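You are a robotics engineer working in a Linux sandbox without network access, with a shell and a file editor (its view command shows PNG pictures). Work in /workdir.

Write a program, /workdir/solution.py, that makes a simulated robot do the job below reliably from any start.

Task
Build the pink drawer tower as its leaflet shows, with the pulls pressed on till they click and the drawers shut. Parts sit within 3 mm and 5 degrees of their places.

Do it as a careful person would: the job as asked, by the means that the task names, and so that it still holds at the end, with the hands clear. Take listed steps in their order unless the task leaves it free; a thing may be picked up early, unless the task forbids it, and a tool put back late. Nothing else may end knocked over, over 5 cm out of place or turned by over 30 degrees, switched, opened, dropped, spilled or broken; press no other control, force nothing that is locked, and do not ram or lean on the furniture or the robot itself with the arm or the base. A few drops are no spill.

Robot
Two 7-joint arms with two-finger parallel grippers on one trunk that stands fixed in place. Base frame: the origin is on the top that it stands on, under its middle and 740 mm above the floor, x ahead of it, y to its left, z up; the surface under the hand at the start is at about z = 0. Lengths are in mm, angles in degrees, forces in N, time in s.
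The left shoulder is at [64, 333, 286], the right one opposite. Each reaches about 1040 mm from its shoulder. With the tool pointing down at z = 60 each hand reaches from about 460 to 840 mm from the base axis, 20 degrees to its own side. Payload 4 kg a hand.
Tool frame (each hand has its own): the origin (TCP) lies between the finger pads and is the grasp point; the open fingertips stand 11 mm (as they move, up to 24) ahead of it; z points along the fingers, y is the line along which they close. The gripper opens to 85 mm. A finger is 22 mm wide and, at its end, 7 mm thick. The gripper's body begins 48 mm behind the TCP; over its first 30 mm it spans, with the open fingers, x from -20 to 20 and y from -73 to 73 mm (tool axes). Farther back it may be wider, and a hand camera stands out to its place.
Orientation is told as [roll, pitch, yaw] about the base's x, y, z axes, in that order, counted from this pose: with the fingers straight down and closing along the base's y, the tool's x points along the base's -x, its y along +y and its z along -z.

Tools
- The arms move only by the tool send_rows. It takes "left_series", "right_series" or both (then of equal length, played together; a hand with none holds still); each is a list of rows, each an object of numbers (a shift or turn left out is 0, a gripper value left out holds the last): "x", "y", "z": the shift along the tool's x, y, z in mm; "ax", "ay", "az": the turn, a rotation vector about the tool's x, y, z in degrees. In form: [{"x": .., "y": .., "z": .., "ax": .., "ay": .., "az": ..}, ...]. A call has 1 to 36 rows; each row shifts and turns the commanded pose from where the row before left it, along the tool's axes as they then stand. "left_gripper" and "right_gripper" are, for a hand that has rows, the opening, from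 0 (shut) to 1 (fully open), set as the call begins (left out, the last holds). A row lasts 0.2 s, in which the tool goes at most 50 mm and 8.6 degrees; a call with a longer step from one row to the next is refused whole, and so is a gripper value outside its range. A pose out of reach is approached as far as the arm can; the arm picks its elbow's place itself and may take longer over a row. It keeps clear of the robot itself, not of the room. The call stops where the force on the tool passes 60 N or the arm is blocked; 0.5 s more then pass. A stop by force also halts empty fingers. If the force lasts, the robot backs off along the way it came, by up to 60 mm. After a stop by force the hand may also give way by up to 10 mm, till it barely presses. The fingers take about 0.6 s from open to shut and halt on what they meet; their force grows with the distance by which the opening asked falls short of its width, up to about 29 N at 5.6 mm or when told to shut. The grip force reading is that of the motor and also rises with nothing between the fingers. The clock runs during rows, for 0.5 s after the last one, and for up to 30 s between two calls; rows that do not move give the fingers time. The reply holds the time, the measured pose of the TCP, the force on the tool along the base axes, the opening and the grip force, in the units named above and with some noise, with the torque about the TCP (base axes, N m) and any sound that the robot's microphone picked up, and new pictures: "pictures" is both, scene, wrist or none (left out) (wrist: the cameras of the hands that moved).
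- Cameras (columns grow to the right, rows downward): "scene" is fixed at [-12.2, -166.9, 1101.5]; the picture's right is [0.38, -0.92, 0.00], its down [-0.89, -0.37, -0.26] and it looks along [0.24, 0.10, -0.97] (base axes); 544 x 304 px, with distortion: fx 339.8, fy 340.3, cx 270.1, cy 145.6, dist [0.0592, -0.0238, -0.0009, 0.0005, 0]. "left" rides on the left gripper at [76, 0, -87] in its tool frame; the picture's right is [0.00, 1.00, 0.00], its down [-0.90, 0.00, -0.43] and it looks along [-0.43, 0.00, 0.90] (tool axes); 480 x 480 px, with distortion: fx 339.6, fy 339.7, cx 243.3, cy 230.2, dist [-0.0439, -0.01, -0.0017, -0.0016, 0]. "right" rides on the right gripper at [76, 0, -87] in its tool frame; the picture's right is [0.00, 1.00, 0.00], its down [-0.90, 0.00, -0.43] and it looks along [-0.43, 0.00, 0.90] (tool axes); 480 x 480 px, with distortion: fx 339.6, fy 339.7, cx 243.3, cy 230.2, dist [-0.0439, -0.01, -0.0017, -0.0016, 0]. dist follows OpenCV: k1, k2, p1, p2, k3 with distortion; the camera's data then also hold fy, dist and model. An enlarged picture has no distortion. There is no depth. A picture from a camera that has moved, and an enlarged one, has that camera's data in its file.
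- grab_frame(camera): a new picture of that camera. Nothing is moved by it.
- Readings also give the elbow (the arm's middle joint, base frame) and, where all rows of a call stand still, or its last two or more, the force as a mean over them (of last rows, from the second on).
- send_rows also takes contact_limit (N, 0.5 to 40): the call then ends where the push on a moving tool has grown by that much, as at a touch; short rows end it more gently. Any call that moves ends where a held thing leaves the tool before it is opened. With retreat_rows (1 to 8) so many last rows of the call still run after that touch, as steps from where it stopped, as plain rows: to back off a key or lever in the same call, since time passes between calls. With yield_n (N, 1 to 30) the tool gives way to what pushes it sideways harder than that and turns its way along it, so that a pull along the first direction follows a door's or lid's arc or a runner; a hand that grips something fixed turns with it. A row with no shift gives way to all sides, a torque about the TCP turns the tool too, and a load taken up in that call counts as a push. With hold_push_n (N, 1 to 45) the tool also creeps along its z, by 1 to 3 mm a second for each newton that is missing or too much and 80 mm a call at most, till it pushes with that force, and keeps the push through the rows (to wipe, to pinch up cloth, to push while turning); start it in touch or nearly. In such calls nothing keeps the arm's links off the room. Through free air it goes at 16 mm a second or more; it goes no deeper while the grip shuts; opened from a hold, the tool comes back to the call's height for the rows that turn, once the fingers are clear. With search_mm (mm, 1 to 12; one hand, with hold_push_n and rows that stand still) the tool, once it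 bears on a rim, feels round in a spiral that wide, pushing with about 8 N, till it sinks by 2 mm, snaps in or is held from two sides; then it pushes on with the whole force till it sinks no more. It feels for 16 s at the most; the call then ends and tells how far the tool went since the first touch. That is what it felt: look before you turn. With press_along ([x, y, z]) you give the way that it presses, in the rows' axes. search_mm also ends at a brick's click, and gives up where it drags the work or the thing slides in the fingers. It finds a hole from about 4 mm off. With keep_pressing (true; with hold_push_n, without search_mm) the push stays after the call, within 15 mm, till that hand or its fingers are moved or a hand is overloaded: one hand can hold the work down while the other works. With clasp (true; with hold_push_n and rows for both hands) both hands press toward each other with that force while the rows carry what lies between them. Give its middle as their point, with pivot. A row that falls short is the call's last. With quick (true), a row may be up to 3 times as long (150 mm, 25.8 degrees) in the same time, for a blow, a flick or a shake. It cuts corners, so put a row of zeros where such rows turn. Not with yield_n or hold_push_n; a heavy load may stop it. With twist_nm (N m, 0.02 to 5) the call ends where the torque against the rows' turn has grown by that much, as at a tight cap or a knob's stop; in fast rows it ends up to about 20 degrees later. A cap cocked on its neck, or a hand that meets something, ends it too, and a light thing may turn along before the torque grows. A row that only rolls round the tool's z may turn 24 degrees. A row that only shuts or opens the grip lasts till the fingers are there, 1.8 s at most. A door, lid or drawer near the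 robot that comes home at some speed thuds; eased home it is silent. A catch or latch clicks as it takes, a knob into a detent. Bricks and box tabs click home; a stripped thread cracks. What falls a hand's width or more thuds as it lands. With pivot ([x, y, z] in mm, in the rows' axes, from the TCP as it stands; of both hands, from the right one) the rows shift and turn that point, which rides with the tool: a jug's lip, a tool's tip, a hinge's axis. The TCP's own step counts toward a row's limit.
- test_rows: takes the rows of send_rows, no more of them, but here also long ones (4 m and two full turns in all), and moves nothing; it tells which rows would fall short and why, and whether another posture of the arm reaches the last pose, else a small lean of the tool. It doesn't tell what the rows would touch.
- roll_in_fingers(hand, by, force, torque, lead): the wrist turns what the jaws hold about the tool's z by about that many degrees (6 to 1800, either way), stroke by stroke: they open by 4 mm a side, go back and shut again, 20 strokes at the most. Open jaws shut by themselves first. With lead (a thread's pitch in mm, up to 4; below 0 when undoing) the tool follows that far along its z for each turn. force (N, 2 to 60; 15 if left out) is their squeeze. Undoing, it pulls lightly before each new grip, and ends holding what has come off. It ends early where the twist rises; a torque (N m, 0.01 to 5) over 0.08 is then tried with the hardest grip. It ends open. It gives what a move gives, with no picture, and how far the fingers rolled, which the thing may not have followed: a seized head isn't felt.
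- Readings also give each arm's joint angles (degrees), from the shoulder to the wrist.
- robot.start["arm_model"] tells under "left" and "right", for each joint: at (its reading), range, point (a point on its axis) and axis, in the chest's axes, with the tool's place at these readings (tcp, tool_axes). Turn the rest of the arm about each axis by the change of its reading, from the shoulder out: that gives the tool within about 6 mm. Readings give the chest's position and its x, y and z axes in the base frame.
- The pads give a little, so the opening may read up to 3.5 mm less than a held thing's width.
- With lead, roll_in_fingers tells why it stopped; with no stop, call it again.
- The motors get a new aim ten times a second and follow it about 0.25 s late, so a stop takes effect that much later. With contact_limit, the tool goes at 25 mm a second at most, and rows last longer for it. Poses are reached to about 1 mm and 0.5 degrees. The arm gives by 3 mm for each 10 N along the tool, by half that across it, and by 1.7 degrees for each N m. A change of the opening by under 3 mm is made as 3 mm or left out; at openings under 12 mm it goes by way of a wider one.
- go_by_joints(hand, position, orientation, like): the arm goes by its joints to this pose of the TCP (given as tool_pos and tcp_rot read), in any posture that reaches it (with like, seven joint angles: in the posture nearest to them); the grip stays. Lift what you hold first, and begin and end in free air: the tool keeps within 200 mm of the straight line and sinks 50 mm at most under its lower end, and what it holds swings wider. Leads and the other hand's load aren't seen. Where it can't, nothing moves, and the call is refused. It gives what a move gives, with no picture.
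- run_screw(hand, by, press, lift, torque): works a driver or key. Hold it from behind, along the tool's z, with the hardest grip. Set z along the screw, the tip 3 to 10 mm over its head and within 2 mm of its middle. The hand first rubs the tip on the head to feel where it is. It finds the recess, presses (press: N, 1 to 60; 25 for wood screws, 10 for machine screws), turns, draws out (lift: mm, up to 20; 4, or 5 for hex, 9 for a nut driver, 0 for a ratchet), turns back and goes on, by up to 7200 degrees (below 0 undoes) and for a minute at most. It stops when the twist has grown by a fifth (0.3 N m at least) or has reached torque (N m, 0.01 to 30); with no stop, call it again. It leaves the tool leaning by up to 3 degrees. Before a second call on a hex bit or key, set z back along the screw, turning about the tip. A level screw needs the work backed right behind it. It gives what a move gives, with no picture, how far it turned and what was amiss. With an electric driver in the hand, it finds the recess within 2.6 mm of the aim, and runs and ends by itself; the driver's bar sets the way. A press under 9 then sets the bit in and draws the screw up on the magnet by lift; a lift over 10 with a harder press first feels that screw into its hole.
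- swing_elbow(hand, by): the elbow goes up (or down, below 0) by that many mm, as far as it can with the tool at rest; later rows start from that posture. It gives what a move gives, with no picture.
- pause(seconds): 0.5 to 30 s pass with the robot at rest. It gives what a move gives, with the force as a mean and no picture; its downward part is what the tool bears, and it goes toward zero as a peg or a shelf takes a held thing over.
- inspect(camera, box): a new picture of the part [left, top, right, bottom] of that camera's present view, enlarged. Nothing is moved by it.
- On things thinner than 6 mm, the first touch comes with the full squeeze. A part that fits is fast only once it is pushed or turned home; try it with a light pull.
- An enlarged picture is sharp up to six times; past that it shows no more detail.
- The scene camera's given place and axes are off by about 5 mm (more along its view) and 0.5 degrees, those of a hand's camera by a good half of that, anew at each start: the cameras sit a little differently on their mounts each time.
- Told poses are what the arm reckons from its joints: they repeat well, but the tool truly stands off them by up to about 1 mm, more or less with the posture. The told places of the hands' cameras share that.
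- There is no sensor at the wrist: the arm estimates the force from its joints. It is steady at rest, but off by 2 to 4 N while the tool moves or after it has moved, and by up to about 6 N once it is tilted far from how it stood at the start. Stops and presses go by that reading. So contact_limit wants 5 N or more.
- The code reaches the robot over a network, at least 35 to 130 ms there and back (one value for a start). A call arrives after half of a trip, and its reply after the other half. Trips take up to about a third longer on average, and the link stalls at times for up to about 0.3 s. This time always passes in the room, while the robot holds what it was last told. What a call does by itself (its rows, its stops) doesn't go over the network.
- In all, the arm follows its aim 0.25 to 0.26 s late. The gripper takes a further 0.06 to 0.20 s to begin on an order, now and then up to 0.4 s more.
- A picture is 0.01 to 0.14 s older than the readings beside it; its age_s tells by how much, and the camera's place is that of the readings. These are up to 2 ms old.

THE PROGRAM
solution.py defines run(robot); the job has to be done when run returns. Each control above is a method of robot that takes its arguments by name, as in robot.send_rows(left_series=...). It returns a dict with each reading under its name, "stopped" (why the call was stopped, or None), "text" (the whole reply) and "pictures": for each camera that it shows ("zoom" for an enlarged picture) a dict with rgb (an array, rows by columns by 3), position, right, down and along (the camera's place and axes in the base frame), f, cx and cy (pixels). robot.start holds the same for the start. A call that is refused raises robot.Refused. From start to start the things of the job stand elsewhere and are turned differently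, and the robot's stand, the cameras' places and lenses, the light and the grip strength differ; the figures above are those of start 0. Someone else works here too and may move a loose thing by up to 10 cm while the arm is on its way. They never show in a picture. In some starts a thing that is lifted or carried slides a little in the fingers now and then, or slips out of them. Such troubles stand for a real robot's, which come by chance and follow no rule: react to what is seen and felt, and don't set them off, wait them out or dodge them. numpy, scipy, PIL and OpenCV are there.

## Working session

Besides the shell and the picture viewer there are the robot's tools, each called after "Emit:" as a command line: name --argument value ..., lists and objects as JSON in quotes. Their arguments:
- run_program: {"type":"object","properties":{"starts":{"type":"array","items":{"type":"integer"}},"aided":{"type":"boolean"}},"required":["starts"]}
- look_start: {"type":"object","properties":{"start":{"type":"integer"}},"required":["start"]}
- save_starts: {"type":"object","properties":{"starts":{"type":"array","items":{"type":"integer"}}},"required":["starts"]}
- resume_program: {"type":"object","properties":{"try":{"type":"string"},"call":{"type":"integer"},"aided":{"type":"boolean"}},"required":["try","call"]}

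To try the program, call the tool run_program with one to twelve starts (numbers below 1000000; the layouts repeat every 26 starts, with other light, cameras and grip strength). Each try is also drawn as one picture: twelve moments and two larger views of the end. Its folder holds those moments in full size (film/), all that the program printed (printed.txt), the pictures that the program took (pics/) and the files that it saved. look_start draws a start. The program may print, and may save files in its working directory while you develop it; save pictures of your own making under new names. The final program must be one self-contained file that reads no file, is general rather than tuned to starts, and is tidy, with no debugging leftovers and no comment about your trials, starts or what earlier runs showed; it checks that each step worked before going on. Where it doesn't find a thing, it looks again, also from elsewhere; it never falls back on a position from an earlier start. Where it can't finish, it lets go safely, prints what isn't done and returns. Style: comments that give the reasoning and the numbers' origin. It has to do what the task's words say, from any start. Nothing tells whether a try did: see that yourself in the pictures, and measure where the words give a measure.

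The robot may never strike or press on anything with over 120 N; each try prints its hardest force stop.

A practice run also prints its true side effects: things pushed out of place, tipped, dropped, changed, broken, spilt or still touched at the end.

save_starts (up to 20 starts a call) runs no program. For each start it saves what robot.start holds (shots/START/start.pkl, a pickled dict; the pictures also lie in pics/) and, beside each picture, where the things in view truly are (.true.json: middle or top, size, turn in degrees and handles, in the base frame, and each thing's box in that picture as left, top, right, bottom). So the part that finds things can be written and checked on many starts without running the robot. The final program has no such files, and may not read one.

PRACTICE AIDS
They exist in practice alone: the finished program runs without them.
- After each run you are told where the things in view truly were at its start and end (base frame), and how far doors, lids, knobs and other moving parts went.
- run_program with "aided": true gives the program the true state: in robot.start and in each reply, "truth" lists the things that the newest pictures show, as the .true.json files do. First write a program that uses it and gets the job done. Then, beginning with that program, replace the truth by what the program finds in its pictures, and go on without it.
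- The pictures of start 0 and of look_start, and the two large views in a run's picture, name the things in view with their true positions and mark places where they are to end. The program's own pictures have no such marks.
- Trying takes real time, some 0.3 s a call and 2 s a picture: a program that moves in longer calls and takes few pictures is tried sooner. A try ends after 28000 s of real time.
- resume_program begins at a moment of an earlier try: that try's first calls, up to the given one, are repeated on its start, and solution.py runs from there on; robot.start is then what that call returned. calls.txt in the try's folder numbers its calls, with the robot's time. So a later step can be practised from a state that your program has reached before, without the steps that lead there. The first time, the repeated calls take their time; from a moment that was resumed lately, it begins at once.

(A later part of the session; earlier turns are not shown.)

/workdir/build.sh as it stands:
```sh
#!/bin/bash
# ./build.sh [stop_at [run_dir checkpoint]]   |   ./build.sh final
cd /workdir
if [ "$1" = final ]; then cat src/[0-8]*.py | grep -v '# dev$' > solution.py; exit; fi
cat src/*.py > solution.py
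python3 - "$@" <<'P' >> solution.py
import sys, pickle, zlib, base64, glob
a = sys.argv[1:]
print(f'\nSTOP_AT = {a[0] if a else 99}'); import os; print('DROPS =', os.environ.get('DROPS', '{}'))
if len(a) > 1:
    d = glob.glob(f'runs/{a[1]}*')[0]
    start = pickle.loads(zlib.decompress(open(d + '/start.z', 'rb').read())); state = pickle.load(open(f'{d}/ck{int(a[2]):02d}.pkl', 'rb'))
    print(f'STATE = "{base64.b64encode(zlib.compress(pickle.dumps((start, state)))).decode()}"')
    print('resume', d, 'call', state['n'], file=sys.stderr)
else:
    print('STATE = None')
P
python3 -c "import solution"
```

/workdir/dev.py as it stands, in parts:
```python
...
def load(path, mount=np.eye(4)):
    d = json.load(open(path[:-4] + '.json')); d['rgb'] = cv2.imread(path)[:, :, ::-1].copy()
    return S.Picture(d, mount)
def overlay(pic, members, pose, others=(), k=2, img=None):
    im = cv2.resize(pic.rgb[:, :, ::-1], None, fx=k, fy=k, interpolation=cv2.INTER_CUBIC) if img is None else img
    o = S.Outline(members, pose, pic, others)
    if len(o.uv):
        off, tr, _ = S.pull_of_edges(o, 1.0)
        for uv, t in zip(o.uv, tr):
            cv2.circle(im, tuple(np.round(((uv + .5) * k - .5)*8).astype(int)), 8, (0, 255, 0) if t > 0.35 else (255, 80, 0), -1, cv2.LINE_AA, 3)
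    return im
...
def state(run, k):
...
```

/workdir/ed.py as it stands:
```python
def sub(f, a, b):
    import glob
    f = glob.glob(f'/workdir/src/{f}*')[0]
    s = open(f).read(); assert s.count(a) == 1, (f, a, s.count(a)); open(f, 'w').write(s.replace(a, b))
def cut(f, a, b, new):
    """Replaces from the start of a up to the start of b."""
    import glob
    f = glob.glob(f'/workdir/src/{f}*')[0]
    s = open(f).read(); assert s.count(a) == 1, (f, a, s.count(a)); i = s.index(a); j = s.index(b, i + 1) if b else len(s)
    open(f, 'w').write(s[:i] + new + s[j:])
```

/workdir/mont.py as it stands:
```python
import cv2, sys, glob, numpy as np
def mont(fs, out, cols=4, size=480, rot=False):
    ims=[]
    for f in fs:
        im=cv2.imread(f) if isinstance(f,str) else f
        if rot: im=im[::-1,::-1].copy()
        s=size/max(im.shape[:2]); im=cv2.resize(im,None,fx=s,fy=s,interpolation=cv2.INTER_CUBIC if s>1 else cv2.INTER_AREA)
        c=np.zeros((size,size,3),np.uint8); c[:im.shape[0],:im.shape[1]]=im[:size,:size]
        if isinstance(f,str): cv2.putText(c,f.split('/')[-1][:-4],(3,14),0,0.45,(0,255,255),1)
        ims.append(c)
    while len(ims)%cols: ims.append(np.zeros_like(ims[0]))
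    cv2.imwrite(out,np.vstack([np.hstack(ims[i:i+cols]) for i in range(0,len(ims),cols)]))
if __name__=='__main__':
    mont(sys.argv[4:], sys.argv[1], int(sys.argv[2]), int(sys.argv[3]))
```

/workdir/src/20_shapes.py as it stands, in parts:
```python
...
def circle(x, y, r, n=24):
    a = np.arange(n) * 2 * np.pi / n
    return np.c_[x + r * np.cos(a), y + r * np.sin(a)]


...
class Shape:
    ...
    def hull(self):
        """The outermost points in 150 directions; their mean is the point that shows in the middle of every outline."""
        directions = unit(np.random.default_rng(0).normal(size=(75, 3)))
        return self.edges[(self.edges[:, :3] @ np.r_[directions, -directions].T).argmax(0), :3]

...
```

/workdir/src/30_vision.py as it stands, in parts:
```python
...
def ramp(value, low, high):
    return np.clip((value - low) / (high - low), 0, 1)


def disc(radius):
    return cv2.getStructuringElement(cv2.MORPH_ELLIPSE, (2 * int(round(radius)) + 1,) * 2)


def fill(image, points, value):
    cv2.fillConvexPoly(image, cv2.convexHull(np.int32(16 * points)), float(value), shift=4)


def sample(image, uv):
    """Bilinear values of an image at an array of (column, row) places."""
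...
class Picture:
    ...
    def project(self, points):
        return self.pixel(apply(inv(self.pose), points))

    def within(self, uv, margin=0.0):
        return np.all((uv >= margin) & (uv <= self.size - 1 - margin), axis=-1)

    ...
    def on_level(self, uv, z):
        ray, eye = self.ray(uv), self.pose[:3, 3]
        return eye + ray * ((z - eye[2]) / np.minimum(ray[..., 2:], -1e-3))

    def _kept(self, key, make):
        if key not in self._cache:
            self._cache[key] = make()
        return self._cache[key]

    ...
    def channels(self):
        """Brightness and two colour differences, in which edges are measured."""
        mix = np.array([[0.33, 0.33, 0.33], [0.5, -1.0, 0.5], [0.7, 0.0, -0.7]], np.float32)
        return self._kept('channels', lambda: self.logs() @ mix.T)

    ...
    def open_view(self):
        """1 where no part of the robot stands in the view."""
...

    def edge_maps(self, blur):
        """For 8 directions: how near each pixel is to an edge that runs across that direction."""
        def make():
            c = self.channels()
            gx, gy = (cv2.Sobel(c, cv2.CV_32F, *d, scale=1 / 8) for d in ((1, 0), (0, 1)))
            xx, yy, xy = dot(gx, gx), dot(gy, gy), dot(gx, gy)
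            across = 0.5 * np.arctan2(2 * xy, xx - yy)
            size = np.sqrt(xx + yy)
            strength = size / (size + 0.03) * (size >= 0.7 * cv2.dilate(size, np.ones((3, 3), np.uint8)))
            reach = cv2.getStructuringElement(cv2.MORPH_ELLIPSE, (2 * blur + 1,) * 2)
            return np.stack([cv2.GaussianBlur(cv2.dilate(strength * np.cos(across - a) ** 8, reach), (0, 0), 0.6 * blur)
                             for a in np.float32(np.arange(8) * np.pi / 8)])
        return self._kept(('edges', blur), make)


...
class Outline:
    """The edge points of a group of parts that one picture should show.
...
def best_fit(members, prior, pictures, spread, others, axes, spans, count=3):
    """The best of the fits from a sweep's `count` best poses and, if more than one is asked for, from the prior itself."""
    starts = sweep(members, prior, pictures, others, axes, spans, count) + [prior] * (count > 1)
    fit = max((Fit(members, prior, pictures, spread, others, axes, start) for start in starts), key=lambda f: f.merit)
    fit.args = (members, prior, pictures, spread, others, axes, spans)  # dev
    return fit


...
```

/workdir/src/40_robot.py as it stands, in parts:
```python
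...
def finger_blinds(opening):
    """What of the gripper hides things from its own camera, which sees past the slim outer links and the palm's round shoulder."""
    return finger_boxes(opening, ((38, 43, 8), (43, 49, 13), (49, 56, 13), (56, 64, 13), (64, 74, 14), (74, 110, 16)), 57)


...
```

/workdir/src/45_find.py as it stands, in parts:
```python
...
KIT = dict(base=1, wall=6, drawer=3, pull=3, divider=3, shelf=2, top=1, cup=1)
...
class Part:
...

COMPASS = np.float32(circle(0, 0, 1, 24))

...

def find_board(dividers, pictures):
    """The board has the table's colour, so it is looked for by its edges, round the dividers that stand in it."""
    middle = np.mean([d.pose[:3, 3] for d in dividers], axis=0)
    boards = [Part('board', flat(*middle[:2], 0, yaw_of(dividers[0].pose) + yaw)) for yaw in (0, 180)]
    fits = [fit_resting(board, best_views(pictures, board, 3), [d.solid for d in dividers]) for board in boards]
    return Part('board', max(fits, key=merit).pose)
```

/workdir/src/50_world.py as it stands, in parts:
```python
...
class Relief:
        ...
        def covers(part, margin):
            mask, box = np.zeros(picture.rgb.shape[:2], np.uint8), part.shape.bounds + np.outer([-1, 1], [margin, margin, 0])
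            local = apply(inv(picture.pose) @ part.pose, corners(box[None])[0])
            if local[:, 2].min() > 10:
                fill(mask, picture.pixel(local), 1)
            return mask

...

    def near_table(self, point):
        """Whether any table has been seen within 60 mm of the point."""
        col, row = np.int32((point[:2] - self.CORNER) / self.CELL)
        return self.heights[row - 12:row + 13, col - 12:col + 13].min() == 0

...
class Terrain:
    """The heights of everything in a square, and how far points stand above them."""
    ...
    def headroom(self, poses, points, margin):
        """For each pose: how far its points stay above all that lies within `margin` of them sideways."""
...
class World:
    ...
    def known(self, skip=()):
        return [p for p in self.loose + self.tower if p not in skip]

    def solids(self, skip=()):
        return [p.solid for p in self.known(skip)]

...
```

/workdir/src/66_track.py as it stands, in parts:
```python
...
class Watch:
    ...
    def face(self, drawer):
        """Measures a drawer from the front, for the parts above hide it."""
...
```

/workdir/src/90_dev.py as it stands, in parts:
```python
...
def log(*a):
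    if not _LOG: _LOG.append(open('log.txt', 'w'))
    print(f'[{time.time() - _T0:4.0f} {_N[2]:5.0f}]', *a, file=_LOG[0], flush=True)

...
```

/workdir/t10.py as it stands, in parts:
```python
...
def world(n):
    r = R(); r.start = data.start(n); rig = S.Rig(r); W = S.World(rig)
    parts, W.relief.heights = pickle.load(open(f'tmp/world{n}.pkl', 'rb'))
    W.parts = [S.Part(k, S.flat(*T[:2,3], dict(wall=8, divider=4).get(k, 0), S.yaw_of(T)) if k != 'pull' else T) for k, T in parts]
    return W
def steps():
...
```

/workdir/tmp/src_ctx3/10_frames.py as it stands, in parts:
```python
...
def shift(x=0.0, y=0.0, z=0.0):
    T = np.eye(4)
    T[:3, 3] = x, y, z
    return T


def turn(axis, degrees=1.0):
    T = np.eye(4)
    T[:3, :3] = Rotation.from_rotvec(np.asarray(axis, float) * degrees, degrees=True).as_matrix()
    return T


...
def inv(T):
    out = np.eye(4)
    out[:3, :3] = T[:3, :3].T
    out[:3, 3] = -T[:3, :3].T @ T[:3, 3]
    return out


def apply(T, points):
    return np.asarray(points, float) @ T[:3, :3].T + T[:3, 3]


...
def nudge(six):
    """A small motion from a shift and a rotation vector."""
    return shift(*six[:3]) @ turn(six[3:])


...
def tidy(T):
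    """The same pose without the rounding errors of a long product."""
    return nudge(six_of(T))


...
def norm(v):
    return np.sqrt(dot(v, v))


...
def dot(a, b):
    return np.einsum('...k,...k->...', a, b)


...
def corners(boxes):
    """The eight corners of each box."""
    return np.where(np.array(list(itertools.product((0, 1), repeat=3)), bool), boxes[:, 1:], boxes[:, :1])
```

```bash
cd /workdir && W=1300 ./sm 026_start70 1; echo; W=1300 ./sm 026_start62 1
```

```text
1: wall L w12 c1.48 se.62 NOTE drop wall [254. 347. 52. 0. 0. 83.] <dropped on purpose> refound wall [319. 314. 67. 0. -0. 88.] -> [457. 196. 0. 0. -0. 91.] se.26(f007) an.07(f008) NOTE any 3 -21 [ -0.37 0.47 -0.8 187.01] NOTE stray None refound wall [319. 314. -24. 0. -0. 91.] -> [389. 515. 0. 0. -0. 166.] se.24(f009) refound wall [389. 515. 0. 0. -0. 166.] -> [390. 519. -0. 0. -0. 166.] se.19(f010) an.13(f011) NOTE any -37 -30 [-0.23 0.79 -0.56 83.55] <a wall is nowhere to be seen> NOTE stray (np.float64(0.06), array([404., 434., 273., 16., 98., 99.])) se.03(f012) an.11(f013) NOTE any -100 -92 [ 0.99 0.1 0.1 34.83] refound wall [404. 434. 273. 16. 98. 99.] -> [290. 325. -0. -0. 0. 98.] se.29(f014) refound wall [290. 325. -0. -0. 0. 98.] -> [275. 324. -0. 0. -0. 96.] se.34(f015) NOTE stray None <a wall is nowhere to be seen> refound wall [390. 519. -24. 0. -0. 96.] -> [471. 406. 8. 0. -0. 84.] se.26(f016) an.35(f017) NOTE any -2 10 [-0.73 0.68 -0.1 38.7 ] refound wall [471. 406. 8. 0. -0. 84.] -> [455. 276. -0. 0. -0. 91.] se.26(f018) refound wall [455. 276. -0. 0. -0. 91.] -> [818. 136. 8. -0. 0. 26.] refound wall [818. 136. 8. -0. 0. 26.] -> [827. 119. 8. -0. 0. 28.] <a wall is nowhere to be seen> NOTE stray None refound wall [827. 119. -24. -0. 0. 28.] -> [281. 327. 8. 0. -0.
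2: wall L w12 c1.0 se.60 ha.51 to.63 v1 ha.56 to.60 ch.59 CK[-1.7,-0.8,0.8,-1.0,1.9,-0.5]
3: drawer R w2.8 c0.14 se.73 !stopped in row 5 (right hand): the held thing left the tool; the comma! <the drawer slipped out of the fingers> refound drawer [162. 118. 114. -0. 0. 53.] -> [162. 136. 0. 0. -0. 53.] se.61 drawer R w2.8 c0.14 se.77 ha.64 to.68 TM[0.1,0.6,1.7,0.2] v-0 ha.66 to.68 ch.72 ok
4: pull R w26.0 c1.92 se.57 NOTE drop pull [339. 13. 81. 26. 15. 150.] <dropped on purpose> refound pull [ 303. 48. 80. -19. -12. -167.] -> [406. 77. 10. 32. 177. 0.] se.49 an.38(f052) NOTE any 54 26 [-0.1 -0.23 -0.97 7.93] pull R w26.0 c1.9 se.62 ha.75 to.72 ho.65 "heard: snap" v1 ha.64 to.74 ho.69 ch.86 ok
5: divider R w3.0 c0.03 se.79 NOTE drop divider [398. 104. 99. -1. 0. 154.] <dropped on purpose> refound divider [ 382. 153. 99. 1. -0. -173.] -> [381. 162. 1. 64. 77. 77.] se.60 divider R w3.0 c0.03 se.79 ha.78 to.71 ho.59 v-0 ha.80 to.70 ho.75 ch.78 ok to.65 ch.71 ok to.55 ch.60 ok
6: drawer 0 is out by 0.08 shelf L w26.5 c1.12 se.60 NOTE drop shelf [414. 286. 103. -0. 0. -94.] <dropped on purpose> NOTE stray None NOTE stray None NOTE stray None NOTE stray None <a shelf is nowhere to be seen> NOTE stray None NOTE stray None NOTE stray None NOTE stray None <a shelf is nowhere to be seen> NOTE stray None NOTE stray None NOTE stray None NOTE stray None <a shelf is nowhere to be seen> NOTE stray None NOTE stray None NOTE stray None NOTE stray None <a shelf is nowhere to be seen> NOTE stray None NOTE stray None NOTE stray None NOTE stray None <a shelf is nowhere to be seen> NOTE stray None NOTE stray None NOTE stray None NOTE stray None <a shelf is nowhere to be seen> NOTE stray None NOTE stray None NOTE stray None NOTE stray None <a shelf is nowhere to be seen> NOTE stray None NOTE stray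 None NOTE stray None NOTE stray None <a shelf is nowhere to be seen> NOTE stray None NOTE stray None NOTE stray None NOTE stray None <a shelf is nowhere to be seen> NOTE stray None NOTE stray None NOTE stray None NOTE stray None <a shelf is nowhere to be seen> NOTE stray None NOTE stray None NOTE stray None NOTE stray None <a shelf is nowhere to be seen> NOTE stray None NOTE stray None NOTE stray None NOTE stray None <a shelf is nowhere to be seen> NOTE stray None NOTE stray No

1: wall R w12 c0.17 se.67 NOTE drop wall [286. 60. 102. -0. -0. 162.] <dropped on purpose> refound wall [ 285. 49. 102. 0. 0. -167.] -> [278. 262. 8. -0. 0. 93.] se.02(f008) NOTE stray None refound wall [284. 49. -24. -0. 0. 93.] -> [464. 126. -0. -0. -0. 74.] se.20(f009) NOTE stray None <a wall is nowhere to be seen> NOTE stray None NOTE stray None NOTE stray None NOTE stray None <a wall is nowhere to be seen> NOTE stray None refound wall [284. 49. -24. -0. -0. 74.] -> [423. 241. 8. -0. -0. 21.] se.18(f010) NOTE stray None NOTE stray None <a wall is nowhere to be seen> refound wall [284. 49. -24. -0. -0. 21.] -> [454. 118. 0. -0. 0. 75.] se.23(f011) NOTE stray None NOTE stray None NOTE stray None <a wall is nowhere to be seen> refound wall [284. 49. -24. -0. 0. 75.] -> [454. 118. 0. -0. 0. 74.] se.22(f012) NOTE stray None NOTE stray None NOTE stray None <a wall is nowhere to be seen> refound wall [284. 49. -24. -0. 0. 74.] -> [453. 118. 0. -0. 0. 74.] se.23(f013) NOTE stray None NOTE stray None NOTE stray None <a wall is nowhere to be seen> refound wall [284. 49. -24. -0. 0. 74.] -> [454. 118. 0. -0. 0. 74.] se.22(f014) NOTE stray None refound wall [284. 49. -24. -0. 0. 74.] -> [440. 46. -0. 0. -0. 74.] se.35(f015) refound wall [440. 46. -0. 0. -0. 74.] -> [440. 46. -0. 0. -0. 7
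2: wall R w12 c0.18 se.65 ha.55 to.69 v0 ha.61 to.66 ch.67 ok
3: drawer L w2.8 c0.13 se.74 NOTE drop drawer [ 249. -109. 101. -0. 0. -98.] <dropped on purpose> NOTE stray (np.float64(0.51), array([ 247., -120., 37., 70., 56., -83.])) se.33(f044) an.54 NOTE any 63 218 [ 1. -0. 0. 38.27] to.63 ch.63 CK[-2.6,1.6,-0.2,0.8,3.5,0.4] to.71 ch.67 ok to.62 ch.69 ok drawer L w2.8 c0.14 se.72 ha.54 to.70 v-0 ha.59 to.61 ch.75 ok
4: pull R w26.0 c1.76 se.54 NOTE drop pull [ 403. -149. 104. 20. 3. 77.] <dropped on purpose> refound pull [ 376. -119. 103. 18. 8. 115.] -> [ 436. -124. 8. 30. 1. 3.] se.48 an.40 NOTE any 50 32 [0.05 0.33 0.94 5.07] pull R w26.0 c1.75 se.51 ha.51 to.71 ho.62 "heard: snap" v-0 ha.63 SLID[0,0,0,0,3,0] to.72 ho.71 ch.86 ok
5: divider R w3.0 c0.04 se.72 NOTE drop divider [ 399. -212. 140. 0. -0. 155.] "heard: thud" <dropped on purpose> refound divider [ 379. -157. 140. -0. 0. -172.] -> [ 478. -332. 1. 69. 70. 70.] se.00(f070) an.65 NOTE any 0 90 [ 0. -0.11 -0.99 29.76] divider R w3.0 c0.03 se.71 ha.69 to.64 ho.72 v-0 ha.78 to.68 ho.67 ch.74 ok to.69 ch.72 ok to.63 ch.66 ok
6: drawer 0 is out by 2.25 to.65 ho.67 drawer 0 is out by 2.14 shelf R w26.5 c0.24 se.65 NOTE drop shelf [364. 36. 102. 0. 0. -94.] <dropped on purpose> NOTE stray (np.float64(0.59), array([347., 38., 25., -23., 10., -89.])) se.59 to.67 ch.69 ok to.64 ch.00(f091) CK[-3.0,-3.0,-0.0,0.0,-0.0,-0.0] to.66 ch.72 ok shelf R w26.5 c0.68 se.65 ha.63 to.68 v-0 ha.58 ch.62 ok
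7:
```

```bash
cd /workdir && for r in 026_start70 026_start62; do grep -n "SETBACK\|checkpoint\|NOTE drop\|PLAN" runs/$r/log.txt | cut -c1-130 | head -30; done; grep -n "grab_frame\|inspect" runs/026_start70/calls.txt | sed -n 25,36p; ls runs/026_start70/pics | sed -n 50,80p | grep png
```

```text
114:[ 340   363] === checkpoint 1 at call 110
115:[ 341   363] PLAN wall [209. 370.  32.] left width 12 cost 1.48 leans 23 23 
129:[ 354   390]     NOTE drop wall [254. 347.  52.   0.   0.  83.]
131:[ 355   392] SETBACK dropped on purpose
207:[ 540   697] SETBACK a wall is nowhere to be seen
266:[ 723   962] SETBACK a wall is nowhere to be seen
330:[ 877  1230] SETBACK a wall is nowhere to be seen
407:[1067  1565] SETBACK a wall is nowhere to be seen
479:[1236  1900] SETBACK a wall is nowhere to be seen
549:[1399  2219] SETBACK a wall is nowhere to be seen
620:[1564  2539] SETBACK a wall is nowhere to be seen
696:[1745  2886] SETBACK a wall is nowhere to be seen
771:[1919  3233] SETBACK a wall is nowhere to be seen
779:[1951  3261] PLAN wall [278. 308.  15.] right width 6 cost 9.92 leans 52 38 STOP at [ 300.  -68.    0.   -0.   -0. -120.]
816:[1985  3329] PLAN wall [217. 410.  32.] left width 12 cost 1.37 leans 22 23 
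852:[2009  3369] === checkpoint 2 at call 1055
853:[2010  3369] PLAN wall [224. 450.  32.] left width 12 cost 1.0 leans 15 15 
888:[2036  3404] === checkpoint 3 at call 1078
889:[2038  3404] PLAN drawer [168. 133.  15.] right width 2.8 cost 0.14 leans 0 0 
908:[2055  3444] SETBACK the drawer slipped out of the fingers
916:[2077  3462] PLAN drawer [167. 133.  15.] right width 2.8 cost 0.14 leans 0 0 
959:[2119  3524] === checkpoint 4 at call 1133
960:[2121  3524] PLAN pull [577. -16.   7.] right width 26.0 cost 1.92 leans 15 15 
976:[2135  3556]     NOTE drop pull [339.  13.  81.  26.  15. 150.]
978:[2135  3558] SETBACK dropped on purpose
988:[2158  3578] PLAN pull [ 508. -154.    7.] right width 26.0 cost 1.9 leans 15 15 
1034:[2196  3636] === checkpoint 5 at call 1186
1035:[2198  3636] PLAN divider [416.   0.  17.] right width 3.0 cost 0.03 leans 0 0 
1050:[2208  3664]     NOTE drop divider [398. 104.  99.  -1.   0. 154.]
1052:[2209  3665] SETBACK dropped on purpose
104:[ 321   318] === checkpoint 1 at call 98
105:[ 322   318] PLAN wall [289.  84.  32.] right width 12 cost 0.17 leans 0 0 
123:[ 336   354]     NOTE drop wall [286.  60. 102.  -0.  -0. 162.]
125:[ 337   356] SETBACK dropped on purpose
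183:[ 497   606] SETBACK a wall is nowhere to be seen
243:[ 662   875] SETBACK a wall is nowhere to be seen
310:[ 829  1163] SETBACK a wall is nowhere to be seen
374:[1011  1444] SETBACK a wall is nowhere to be seen
439:[1175  1734] SETBACK a wall is nowhere to be seen
504:[1339  2017] SETBACK a wall is nowhere to be seen
580:[1496  2335] SETBACK a wall is nowhere to be seen
645:[1651  2609] SETBACK a wall is nowhere to be seen
727:[1851  2978] SETBACK a wall is nowhere to be seen
802:[2040  3310] SETBACK a wall is nowhere to be seen
833:[2129  3443] PLAN wall [287.  59.  32.] left width 12 cost 0.08 leans 0 0 
874:[2160  3497] === checkpoint 2 at call 1123
875:[2160  3497] PLAN wall [287. 124.  32.] right width 12 cost 0.18 leans 0 0 
915:[2190  3548] === checkpoint 3 at call 1151
916:[2191  3548] PLAN drawer [ 209. -163.   15.] left width 2.8 cost 0.13 leans 0 0 
933:[2206  3579]     NOTE drop drawer [ 249. -109.  101.   -0.    0.  -98.]
935:[2207  3580] SETBACK dropped on purpose
966:[2264  3650] PLAN drawer [ 196. -284.   15.] left width 2.8 cost 0.14 leans 0 0 
1009:[2300  3706] === checkpoint 4 at call 1215
1010:[2301  3706] PLAN pull [ 643. -344.    7.] right width 26.0 cost 1.76 leans 15 15 
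1027:[2321  3753]     NOTE drop pull [ 403. -149.  104.   20.    3.   77.]
1029:[2321  3756] SETBACK dropped on purpose
1041:[2356  3784] PLAN pull [ 630. -423.    7.] right width 26.0 cost 1.75 leans 15 15 
1090:[2403  3864] === checkpoint 5 at call 1274
1091:[2404  3864] PLAN divider [ 410. -328.   16.] right width 3.0 cost 0.04 leans 0 0 
1109:[2418  3901]     NOTE drop divider [ 399. -212.  140.    0.   -0.  155.]
68:68 170.3 s inspect
72:72 181.3 s inspect
76:76 220.9 s grab_frame
78:78 225.4 s grab_frame
80:80 231.8 s grab_frame
83:83 238.2 s grab_frame
85:85 243.0 s grab_frame
89:89 254.8 s grab_frame
91:91 281.1 s inspect
93:93 286.6 s inspect
96:96 304.8 s inspect
98:98 310.0 s inspect
071_zoom.png
078_zoom.png
084_zoom.png
088_zoom.png
094_zoom.png
099_right.png
1000_left.png
1003_left.png
1006_left.png
1008_left.png
1010_left.png
1013_right.png
1016_right.png
1018_right.png
101_right.png
1021_left.png
```

```bash
cd /workdir && cat > pk.py <<'E'
"""pk.py run t0 t1 [wide] : picture files taken between two robot times"""
import sys, glob, re
d = glob.glob(f'runs/{sys.argv[1]}*')[0]; out = []
for l in open(d + '/calls.txt'):
    w = l.split()
    if len(w) > 3 and w[3] in (('grab_frame',) if len(sys.argv) > 4 else ('grab_frame', 'inspect')) and float(sys.argv[2]) <= float(w[1]) <= float(sys.argv[3]):
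        out += glob.glob(f'{d}/pics/{int(w[0]):03d}_*.png')
print(*out)
E
a=$(python3 pk.py 026_start70 392 415 w); b=$(python3 pk.py 026_start62 356 380 w); t=$(grep "NOTE drop shelf" runs/026_start70/log.txt | awk '{print $2+0}'); c=$(python3 pk.py 026_start70 $t $((t+25)) w); echo $a; echo $b; echo $c; python3 mont.py tmp/m.png 3 480 $(echo $a | cut -d' ' -f1) $(echo $b | cut -d' ' -f1)  $(echo $c | cut -d' ' -f1) $(echo $a | cut -d' ' -f2) $(echo $b | cut -d' ' -f2) $(echo $c | cut -d' ' -f2)
```

```text
runs/026_start62/pics/118_zoom.png
```

View /workdir/tmp/m.png

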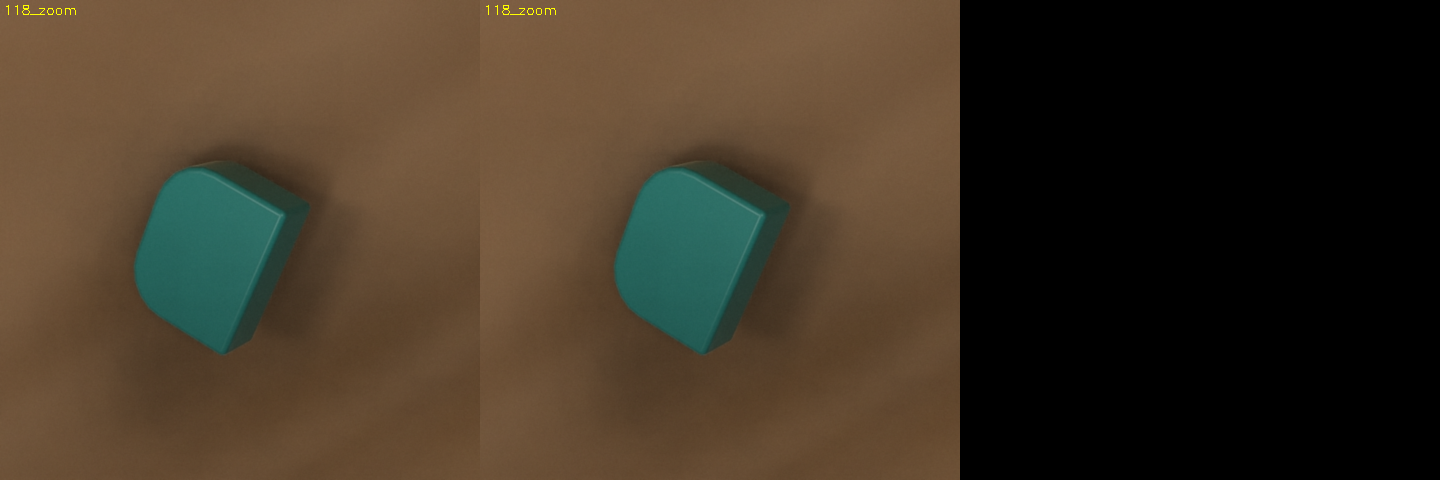

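```bash
cd /workdir && cat runs/026_start62/pics/118_zoom.json; echo; ls runs/026_start62/pics | sort -n | grep png | head -70 | tr '\n' ' '; grep -c "grab_frame\|inspect" runs/026_start62/calls.txt; ls runs/026_start62/pics | grep -c png;  grep "grab_frame\|inspect" runs/026_start62/calls.txt | head -8
```

```text
{"position": [583.9, -383.8, 157.6], "right": [0.6449, 0.7643, 0.0007], "down": [0.6387, -0.5395, 0.5486], "along": [0.4197, -0.3534, -0.8361], "f": 1008.5, "cx": 228.1, "cy": 447.6, "age_s": 0.021}
000_left.png 000_right.png 000_scene.png 010_scene.png 011_left.png 012_right.png 015_left.png 017_left.png 021_right.png 024_right.png 026_right.png 029_right.png 031_right.png 033_right.png 037_right.png 040_right.png 042_right.png 045_right.png 047_right.png 050_right.png 052_right.png 056_zoom.png 059_zoom.png 062_zoom.png 064_zoom.png 068_zoom.png 071_zoom.png 076_zoom.png 078_zoom.png 081_right.png 083_right.png 087_left.png 089_left.png 093_left.png 096_left.png 099_zoom.png 102_zoom.png 106_zoom.png 111_zoom.png 113_zoom.png 118_zoom.png 120_zoom.png 123_zoom.png 125_zoom.png 143_right.png 145_right.png 147_zoom.png 150_zoom.png 152_right.png 154_right.png 156_right.png 159_right.png 161_right.png 163_right.png 166_right.png 168_right.png 171_right.png 174_right.png 177_right.png 180_right.png 183_zoom.png 186_zoom.png 190_right.png 192_right.png 197_right.png 199_right.png 203_right.png 206_right.png 209_right.png 211_right.png 475
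478
7 22.7 s grab_frame
8 22.7 s grab_frame
9 22.8 s grab_frame
11 28.3 s grab_frame
13 31.5 s grab_frame
16 36.6 s grab_frame
18 40.2 s grab_frame
20 43.5 s grab_frame
```

```bash
cd /workdir && cat > pk.py <<'E'
"""pk.py run t0 t1 [wide] : picture files taken between two robot times"""
import sys, glob, re, os
def between(run, t0, t1, wide=False):
    d = glob.glob(f'runs/{run}*')[0]
    files = sorted((f for f in glob.glob(d + '/pics/*.png') if not os.path.basename(f).startswith('000')), key=lambda f: int(os.path.basename(f).split('_')[0]))
    calls = [l.split() for l in open(d + '/calls.txt') if 'grab_frame' in l or 'inspect' in l][-len(files):]
    return [f for f, w in zip(files, calls) if t0 <= float(w[1]) <= t1 and not (wide and 'zoom' in f)]
if __name__ == '__main__': print(*between(sys.argv[1], float(sys.argv[2]), float(sys.argv[3]), len(sys.argv) > 4))
E
a=$(python3 pk.py 026_start70 392 415 w); b=$(python3 pk.py 026_start62 356 380 w); t=$(grep "NOTE drop shelf" runs/026_start70/log.txt | awk '{print $2+0}'); c=$(python3 pk.py 026_start70 $t $((t+25)) w); echo $a; echo $b; echo $c; python3 mont.py tmp/m.png 3 480 $(echo $a | cut -d' ' -f1) $(echo $b | cut -d' ' -f1)  $(echo $c | cut -d' ' -f1) $(echo $a | cut -d' ' -f2) $(echo $b | cut -d' ' -f2) $(echo $c | cut -d' ' -f2)
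```

```text
runs/026_start70/pics/155_left.png runs/026_start70/pics/157_left.png
runs/026_start62/pics/143_right.png runs/026_start62/pics/145_right.png
runs/026_start70/pics/1334_left.png runs/026_start70/pics/1336_left.png runs/026_start70/pics/1338_left.png
```

View /workdir/tmp/m.png

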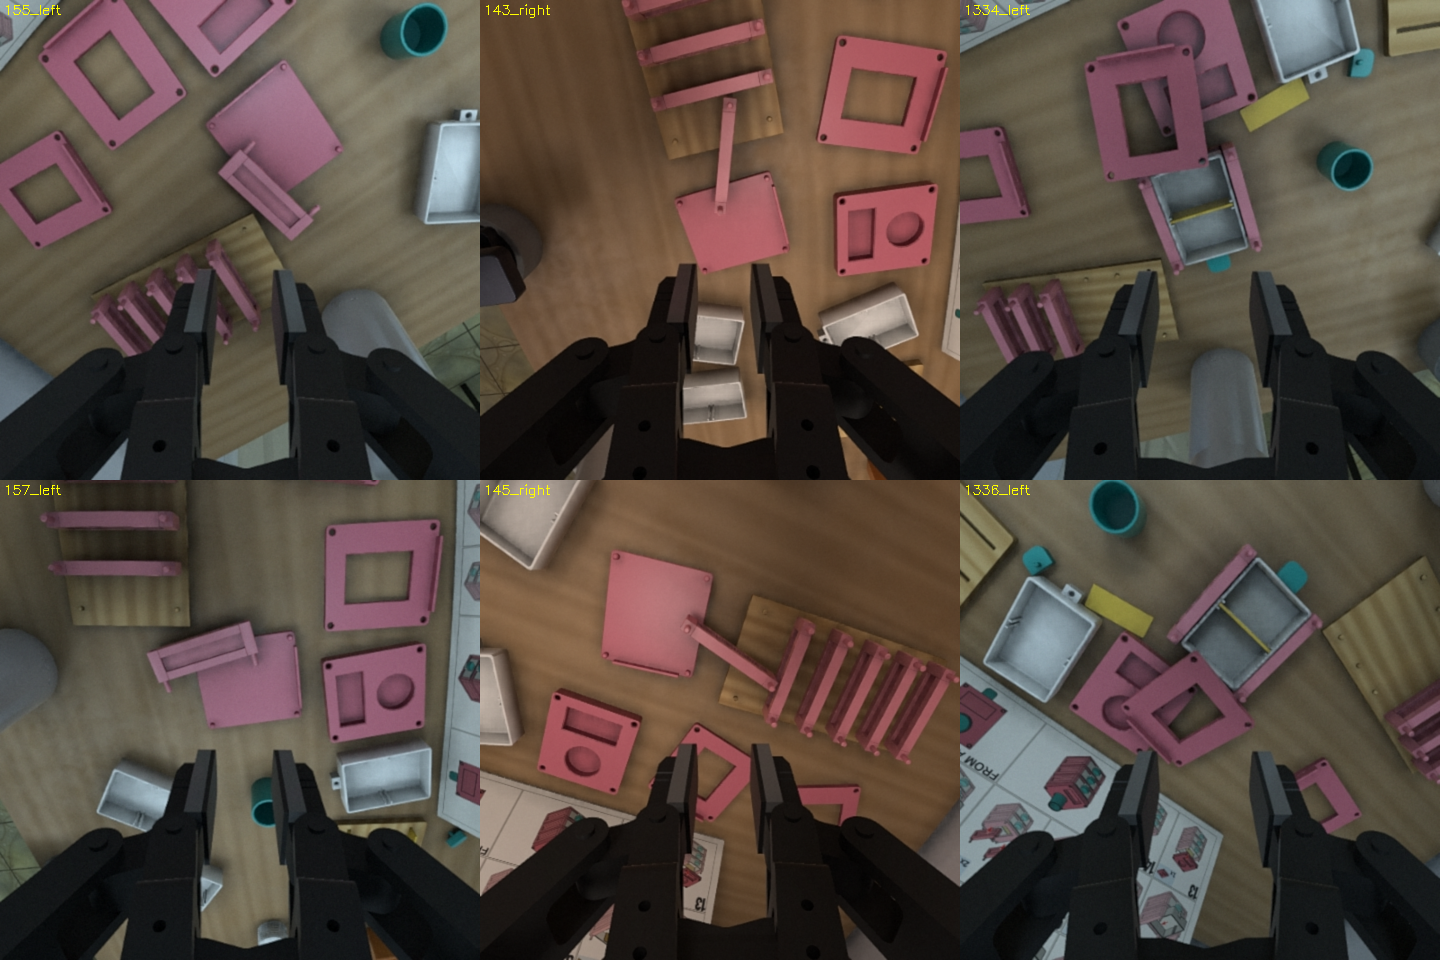

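```bash
cd /workdir && cp -r src tmp/src_before_hunt && cat > t27.py <<'E'
from dev import *
import re, pk, sys, time
from scipy import spatial
from scipy.spatial.transform import Rotation
S.log = lambda *a: None
def cases():
    for run in ('026_start60', '026_start67', '026_start70', '026_start62'):
        ck = 0
        for l in open(glob.glob(f'runs/{run}*')[0] + '/log.txt'):
            t = l[l.find(']') + 1:].strip()
            if t.startswith('=== checkpoint'): ck = int(t.split()[2]); first = True
            if t.startswith('PLAN'): at = [float(x) for x in re.findall(r'-?\d+\.?\d*', t)[:3]]
            if t.startswith('NOTE drop') and first:
                first = False
                yield run, ck, float(l[l.find(']') - 6:l.find(']')]), t.split()[2], at, [float(x) for x in re.findall(r'-?\d+\.?\d*', t)]
def setup(run, ck, t, kind, at, six, n=2):
    job = state(run, ck); w = job.world
    part = min((p for p in w.loose if p.kind == kind), key=lambda p: S.norm(p.middle - at)); part.lost = True
    part.pose = S.nudge(six); part.pose = S.shift(z=-part.bottom) @ part.pose
    pics = []
    for f in pk.between(run, t, t + 40, True)[:n]:
        arm = job.rig.arms['right' in f]; p = load(f, arm.mount)
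        p.blinds = [(p.told @ S.inv(arm.told_camera), S.finger_blinds(o)) for o in (14, 36)] + [(np.eye(4), job.rig.trunk)]; p.arm = arm; pics.append(p)
    return job, part, pics
if __name__ == '__main__':
    ims = []
    for k, c in enumerate(cases()):
        if len(sys.argv) > 1 and str(k) not in sys.argv[1:]: continue
        job, part, pics = setup(*c); t = time.time()
        fit = job.watch.hunt(part, pics, 100)
        print(k, c[0], c[3], fit and (round(fit.match, 2), round(fit.merit), S.Part(part.kind, fit.pose).middle, fit.pose[2, :3]), round(time.time() - t, 1), flush=True)
        if fit:
            p = pics[0]; im = overlay(p, part.members, fit.pose, job.world.solids(), 2); u = np.clip(2 * p.project(S.Part(part.kind, fit.pose).middle), 180, 780).astype(int)
            im = np.ascontiguousarray(im[u[1] - 180:u[1] + 180, u[0] - 180:u[0] + 180]); cv2.putText(im, f'{k} {fit.match:.2f}', (5, 20), 0, .7, (255, 255, 255), 2); ims.append(im)
    while len(ims) % 5: ims.append(0 * ims[0])
    cv2.imwrite('tmp/m.png', np.vstack([np.hstack(ims[i:i + 5]) for i in range(0, len(ims), 5)]))
E
cat > e8.py <<'E'
from ed import *
cut('45', 'COMPASS = np.float32', 'def find_board', '')
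sub('30', '''    def edge_maps(self, blur):
        """For 8 directions: how near each pixel is to an edge that runs across that direction."""
        def make():
            c = self.channels()
            gx, gy = (cv2.Sobel(c, cv2.CV_32F, *d, scale=1 / 8) for d in ((1, 0), (0, 1)))
            xx, yy, xy = dot(gx, gx), dot(gy, gy), dot(gx, gy)
            across = 0.5 * np.arctan2(2 * xy, xx - yy)
            size = np.sqrt(xx + yy)
            strength = size / (size + 0.03) * (size >= 0.7 * cv2.dilate(size, np.ones((3, 3), np.uint8)))
''', '''    def edges(self):
        """How surely each pixel lies on an edge, from 0 to 1, and the direction across that edge."""
        def make():
            gx, gy = (cv2.Sobel(self.channels(), cv2.CV_32F, *d, scale=1 / 8) for d in ((1, 0), (0, 1)))
            xx, yy, xy = dot(gx, gx), dot(gy, gy), dot(gx, gy)
            size = np.sqrt(xx + yy)
            return size / (size + 0.03) * (size >= 0.7 * cv2.dilate(size, np.ones((3, 3), np.uint8))), 0.5 * np.arctan2(2 * xy, xx - yy)
        return self._kept('edges', make)

    def edge_maps(self, blur):
        """For 8 directions: how near each pixel is to an edge that runs across that direction."""
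        def make():
            strength, across = self.edges()
''')
sub('50', '''    def near_table(self, point):''', '''    def covers(self, picture):
        """The pixels whose lines of sight may end on something that is no part."""
        uv = np.stack(np.meshgrid(*(np.arange(2, n, 4) for n in picture.size)), -1)
        hit = np.any([sample(self.heights, (picture.on_level(uv, z)[..., :2] - self.CORNER) / self.CELL) > z + 10 for z in (0, 40, 90, 150)], axis=0)
        return cv2.resize(np.uint8(hit), tuple(picture.size), interpolation=cv2.INTER_NEAREST)

    def near_table(self, point):''')
open('/workdir/src/52_hunt.py', 'w').write('''

# ------------------------------------------------------------------ parts that have fallen


class Traces:
    """What one picture shows of a part that may lie anyhow: its colour, and the patches and edges that nothing known accounts for."""

    def __init__(self, world, part, picture):
        self.picture, colour, known = picture, part.shape.colour, world.known([part])
        coloured = cv2.morphologyEx(np.uint8(picture.colour(colour) > 0.3), cv2.MORPH_OPEN, disc(1))
        taken, lines = world.relief.covers(picture), np.zeros_like(coloured)
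        for other in (p for p in known if picture.within(picture.project(p.middle), -100) and p.kind in KIT):
            if other.shape.colour == colour:
                for box in apply(other.pose, corners(other.shape.boxes + [[-1.5], [1.5]])):
                    fill(taken, picture.project(box), 1)
                o = Outline(other.members, other.pose, picture, [p.solid for p in known if 0 < norm(p.middle - other.middle) < 100])
                for uv, scale in zip(np.int32(o.uv + 0.5), o.scale):
                    cv2.circle(lines, uv, int(1.5 * scale + 1), 1, -1)
        shown = np.uint8(picture.open_view())
        self.patches = cv2.morphologyEx(coloured & shown & (1 - taken), cv2.MORPH_OPEN, disc(1))
        edges = np.uint8(picture.edges()[0] > H['edge']) & cv2.dilate(coloured, disc(2)) & shown & (1 - lines)
        self.far = [cv2.distanceTransform(1 - mask, cv2.DIST_L2, 3) for mask in (coloured | (1 - shown), self.patches, edges)]
        self.scale = picture.f[0] / norm(part.middle - picture.pose[:3, 3])

    def gain(self, reach):
        """For each pixel: what speaks for a point of the part's edges lying there, give or take `reach` mm."""
        colour, patch, edge = (np.minimum(far / max(reach * self.scale, 2), 1) for far in self.far)
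        return np.pad((H['patch'] * (1 - patch) + H['line'] * (1 - edge) - H['out'] * colour)[1:-1, 1:-1], 1)


H = dict(edge=0.3, patch=1.0, line=1.0, out=2.0, gap=0.3, n=40000, keep=1200, rounds=12, count=12)


def stray_poses(world, part, pictures, doubt):
    """The few poses, turned any way and about `doubt` mm from where the part was thought to be, that best account for its traces.
    Many random poses are tried, and the better ones are jiggled in ever smaller steps."""
    shape, dice, radius = part.shape, np.random.default_rng(0), part.shape.radius
    traces = [Traces(world, part, picture) for picture in pictures]
    terrain = Terrain(world.solids([part]), part.middle, 3 * doubt + 2 * radius, 2.0)
    points = np.float32(shape.edges[np.searchsorted(np.cumsum(shape.edges[:, 14]), np.linspace(0, 0.99, 70) * shape.edges[:, 14].sum()), :3])

    def worth(poses, gains):
        cloud = points @ poses[:, :3, :3].transpose(0, 2, 1) + poses[:, None, :3, 3]
        gap = terrain.headroom(poses, shape.hull[::4], 0)  # it rests on something, and isn't sunk into it
        return np.mean([sample(gain, t.picture.project(cloud)).mean(1) for t, gain in zip(traces, gains)], axis=0) - H['gap'] * ramp(abs(gap), 3, 25)

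    def jiggled(poses, mm, degrees):
        step = np.tile(np.eye(4), (len(poses), 1, 1))
        step[:, :3, :3] = Rotation.from_rotvec(degrees * dice.normal(size=(len(poses), 3)), degrees=True).as_matrix()
        step[:, :3, 3] = mm * dice.normal(size=(len(poses), 3))
        return poses @ shift(*shape.middle) @ step @ shift(*-shape.middle)

    # Each pose puts some point of the part on a spot at which all pictures show a patch. Half of them lie about level on some face.
    spots = part.middle + dice.normal(size=(200000, 3)) * [0.6 * doubt + 0.4 * radius, 0.6 * doubt + 0.4 * radius, 0]
    spots[:, 2] = dice.uniform(0, 1, len(spots)) * (terrain.heights.max() + radius)
    odds = 1e-4 + np.prod([0.02 + sample(np.float32(t.patches), t.picture.project(spots)) for t in traces], axis=0)
    count = H['n']
    faces = Rotation.from_rotvec(dice.uniform(0, 2 * np.pi, (count, 1)) * Z) * Rotation.create_group('O')[dice.integers(24, size=count)]
    poses = np.tile(np.eye(4), (count, 1, 1))
    poses[:, :3, :3] = faces.as_matrix()
    poses = jiggled(poses, 0, dice.choice([4, 25], (count, 1)))
    poses[:, :3, 3] = dice.choice(spots, count, p=odds / odds.sum()) - (poses[:, :3, :3] @ dice.choice(points, count)[..., None])[..., 0]
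    for share, keep in ((0.2, H['keep']), (0.1, H['keep'] // 2), (0.05, H['keep'] // 4)):
        gains = [t.gain(share * radius) for t in traces]
        worths = np.concatenate([worth(some, gains) for some in np.array_split(poses, len(poses) // 2000 + 1)])
        poses, worths = poses[np.argsort(-worths)[:keep]], -np.sort(-worths)[:keep]
        for _ in range(H['rounds'] * H['keep'] // keep):
            size = share * dice.uniform(0, 0.6, (keep, 1))
            trials = jiggled(poses, size * radius, np.degrees(size))
            values = worth(trials, gains)
            poses[values > worths], worths = trials[values > worths], np.maximum(values, worths)
    kept = []
    for pose in poses[np.argsort(-worths)]:
        if len(kept) < H['count'] and all(tree.query(apply(pose, shape.hull))[0].max() > 0.1 * radius + 1 for _, tree in kept):
            kept.append((tidy(pose), spatial.cKDTree(apply(pose, shape.edges[:, :3]))))
    return [pose for pose, _ in kept]


def fit_any(world, part, pictures, doubt):
    """The best fit to a part that may lie any way. Turned round or over it looks much the same, so those ways are tried too,
    and the right way up is favoured a little."""
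    others, reach, middle = world.solids([part]), 2 + part.shape.radius / 15, shift(*part.shape.middle)

    def best(poses):
        fits = [best_fit(part.members, pose, pictures, (5, 5, 5, 10, 10, 10), others, shift(*(pose @ middle)[:3, 3]),
                         {k: (reach, reach / 3) for k in range(3)}, 1) for pose in poses]
        return max(fits, key=lambda f: f.merit + 0.1 * abs(f.merit) * f.pose[2, 2] - 100 * (Part(part.kind, f.pose).bottom < -8))

    pose = best(stray_poses(world, part, pictures, doubt)).pose
    return best([pose @ middle @ turn(Z, yaw) @ turn(X, flip) @ inv(middle) for yaw in range(0, 360, 90) for flip in (0, 180)])
''')
E
python3 e8.py && ./build.sh && sed -i 's/job.watch.hunt(part, pics, 100)/S.fit_any(job.world, part, pics, 100)/' t27.py && python3 t27.py
```

```text
0 026_start60 wall (np.float64(0.61), 178, array([299.24,   7.25,  31.82]), array([-0.06, -0.15,  0.99])) 6.2
1 026_start60 drawer (np.float64(0.33), 38, array([ 311.99, -167.98,   58.12]), array([-0.16,  0.88, -0.44])) 7.9
2 026_start60 pull (np.float64(0.66), 62, array([ 343.75, -318.47,    5.45]), array([ 0.1 , -0.99,  0.08])) 5.3
3 026_start60 divider (np.float64(0.63), 45, array([ 387.52, -195.67,   31.67]), array([-0.74, -0.15,  0.66])) 3.3
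4 026_start60 shelf (np.float64(0.6), 428, array([387.58,  36.95,  17.97]), array([0.09, 0.06, 0.99])) 11.9
5 026_start67 wall (np.float64(0.69), 220, array([315.14, 106.46,  32.99]), array([ 0.01, -0.  ,  1.  ])) 6.1
6 026_start67 drawer (np.float64(0.4), 87, array([253.81, -66.04,  65.16]), array([-0.06, -0.91, -0.4 ])) 6.7
7 026_start67 pull (np.float64(0.56), 53, array([ 373.36, -236.73,    9.35]), array([0.22, 0.88, 0.42])) 4.3
8 026_start67 divider (np.float64(0.72), 136, array([ 519.59, -180.75,    0.93]), array([ 0.02,  1.  , -0.05])) 4.0
9 026_start67 shelf (np.float64(0.59), 401, array([380.58,  98.04,  38.37]), array([ 0.56, -0.01,  0.83])) 10.8
10 026_start70 wall (np.float64(0.49), 118, array([275.29, 324.62,  23.99]), array([-0.16,  0.02, -0.99])) 6.9
11 026_start70 pull (np.float64(0.52), 39, array([405.22,  75.61,   9.43]), array([ 0.88, -0.23,  0.41])) 6.5
12 026_start70 divider (np.float64(0.73), 130, array([393.97, 163.84,   1.78]), array([ 0.  ,  1.  , -0.04])) 3.5
13 026_start70 shelf (np.float64(0.58), 372, array([428.56, 284.85,  36.87]), array([-0.02, -0.26,  0.97])) 7.5
14 026_start62 wall (np.float64(0.64), 206, array([286.9 ,  59.62,  34.1 ]), array([0.  , 0.01, 1.  ])) 4.1
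15 026_start62 drawer (np.float64(0.51), 160, array([ 238.97, -133.43,   39.98]), array([-0.98,  0.01,  0.18])) 5.1
16 026_start62 pull (np.float64(0.6), 60, array([ 435.52, -129.41,    7.9 ]), array([-0.08,  0.85,  0.52])) 4.8
17 026_start62 divider (np.float64(0.65), 89, array([ 432.6 , -190.14,   15.17]), array([-0.39,  0.92,  0.03])) 2.7
18 026_start62 shelf (np.float64(0.59), 387, array([350.4 ,  39.3 ,  33.08]), array([ 0.14, -0.36,  0.92])) 6.4
```

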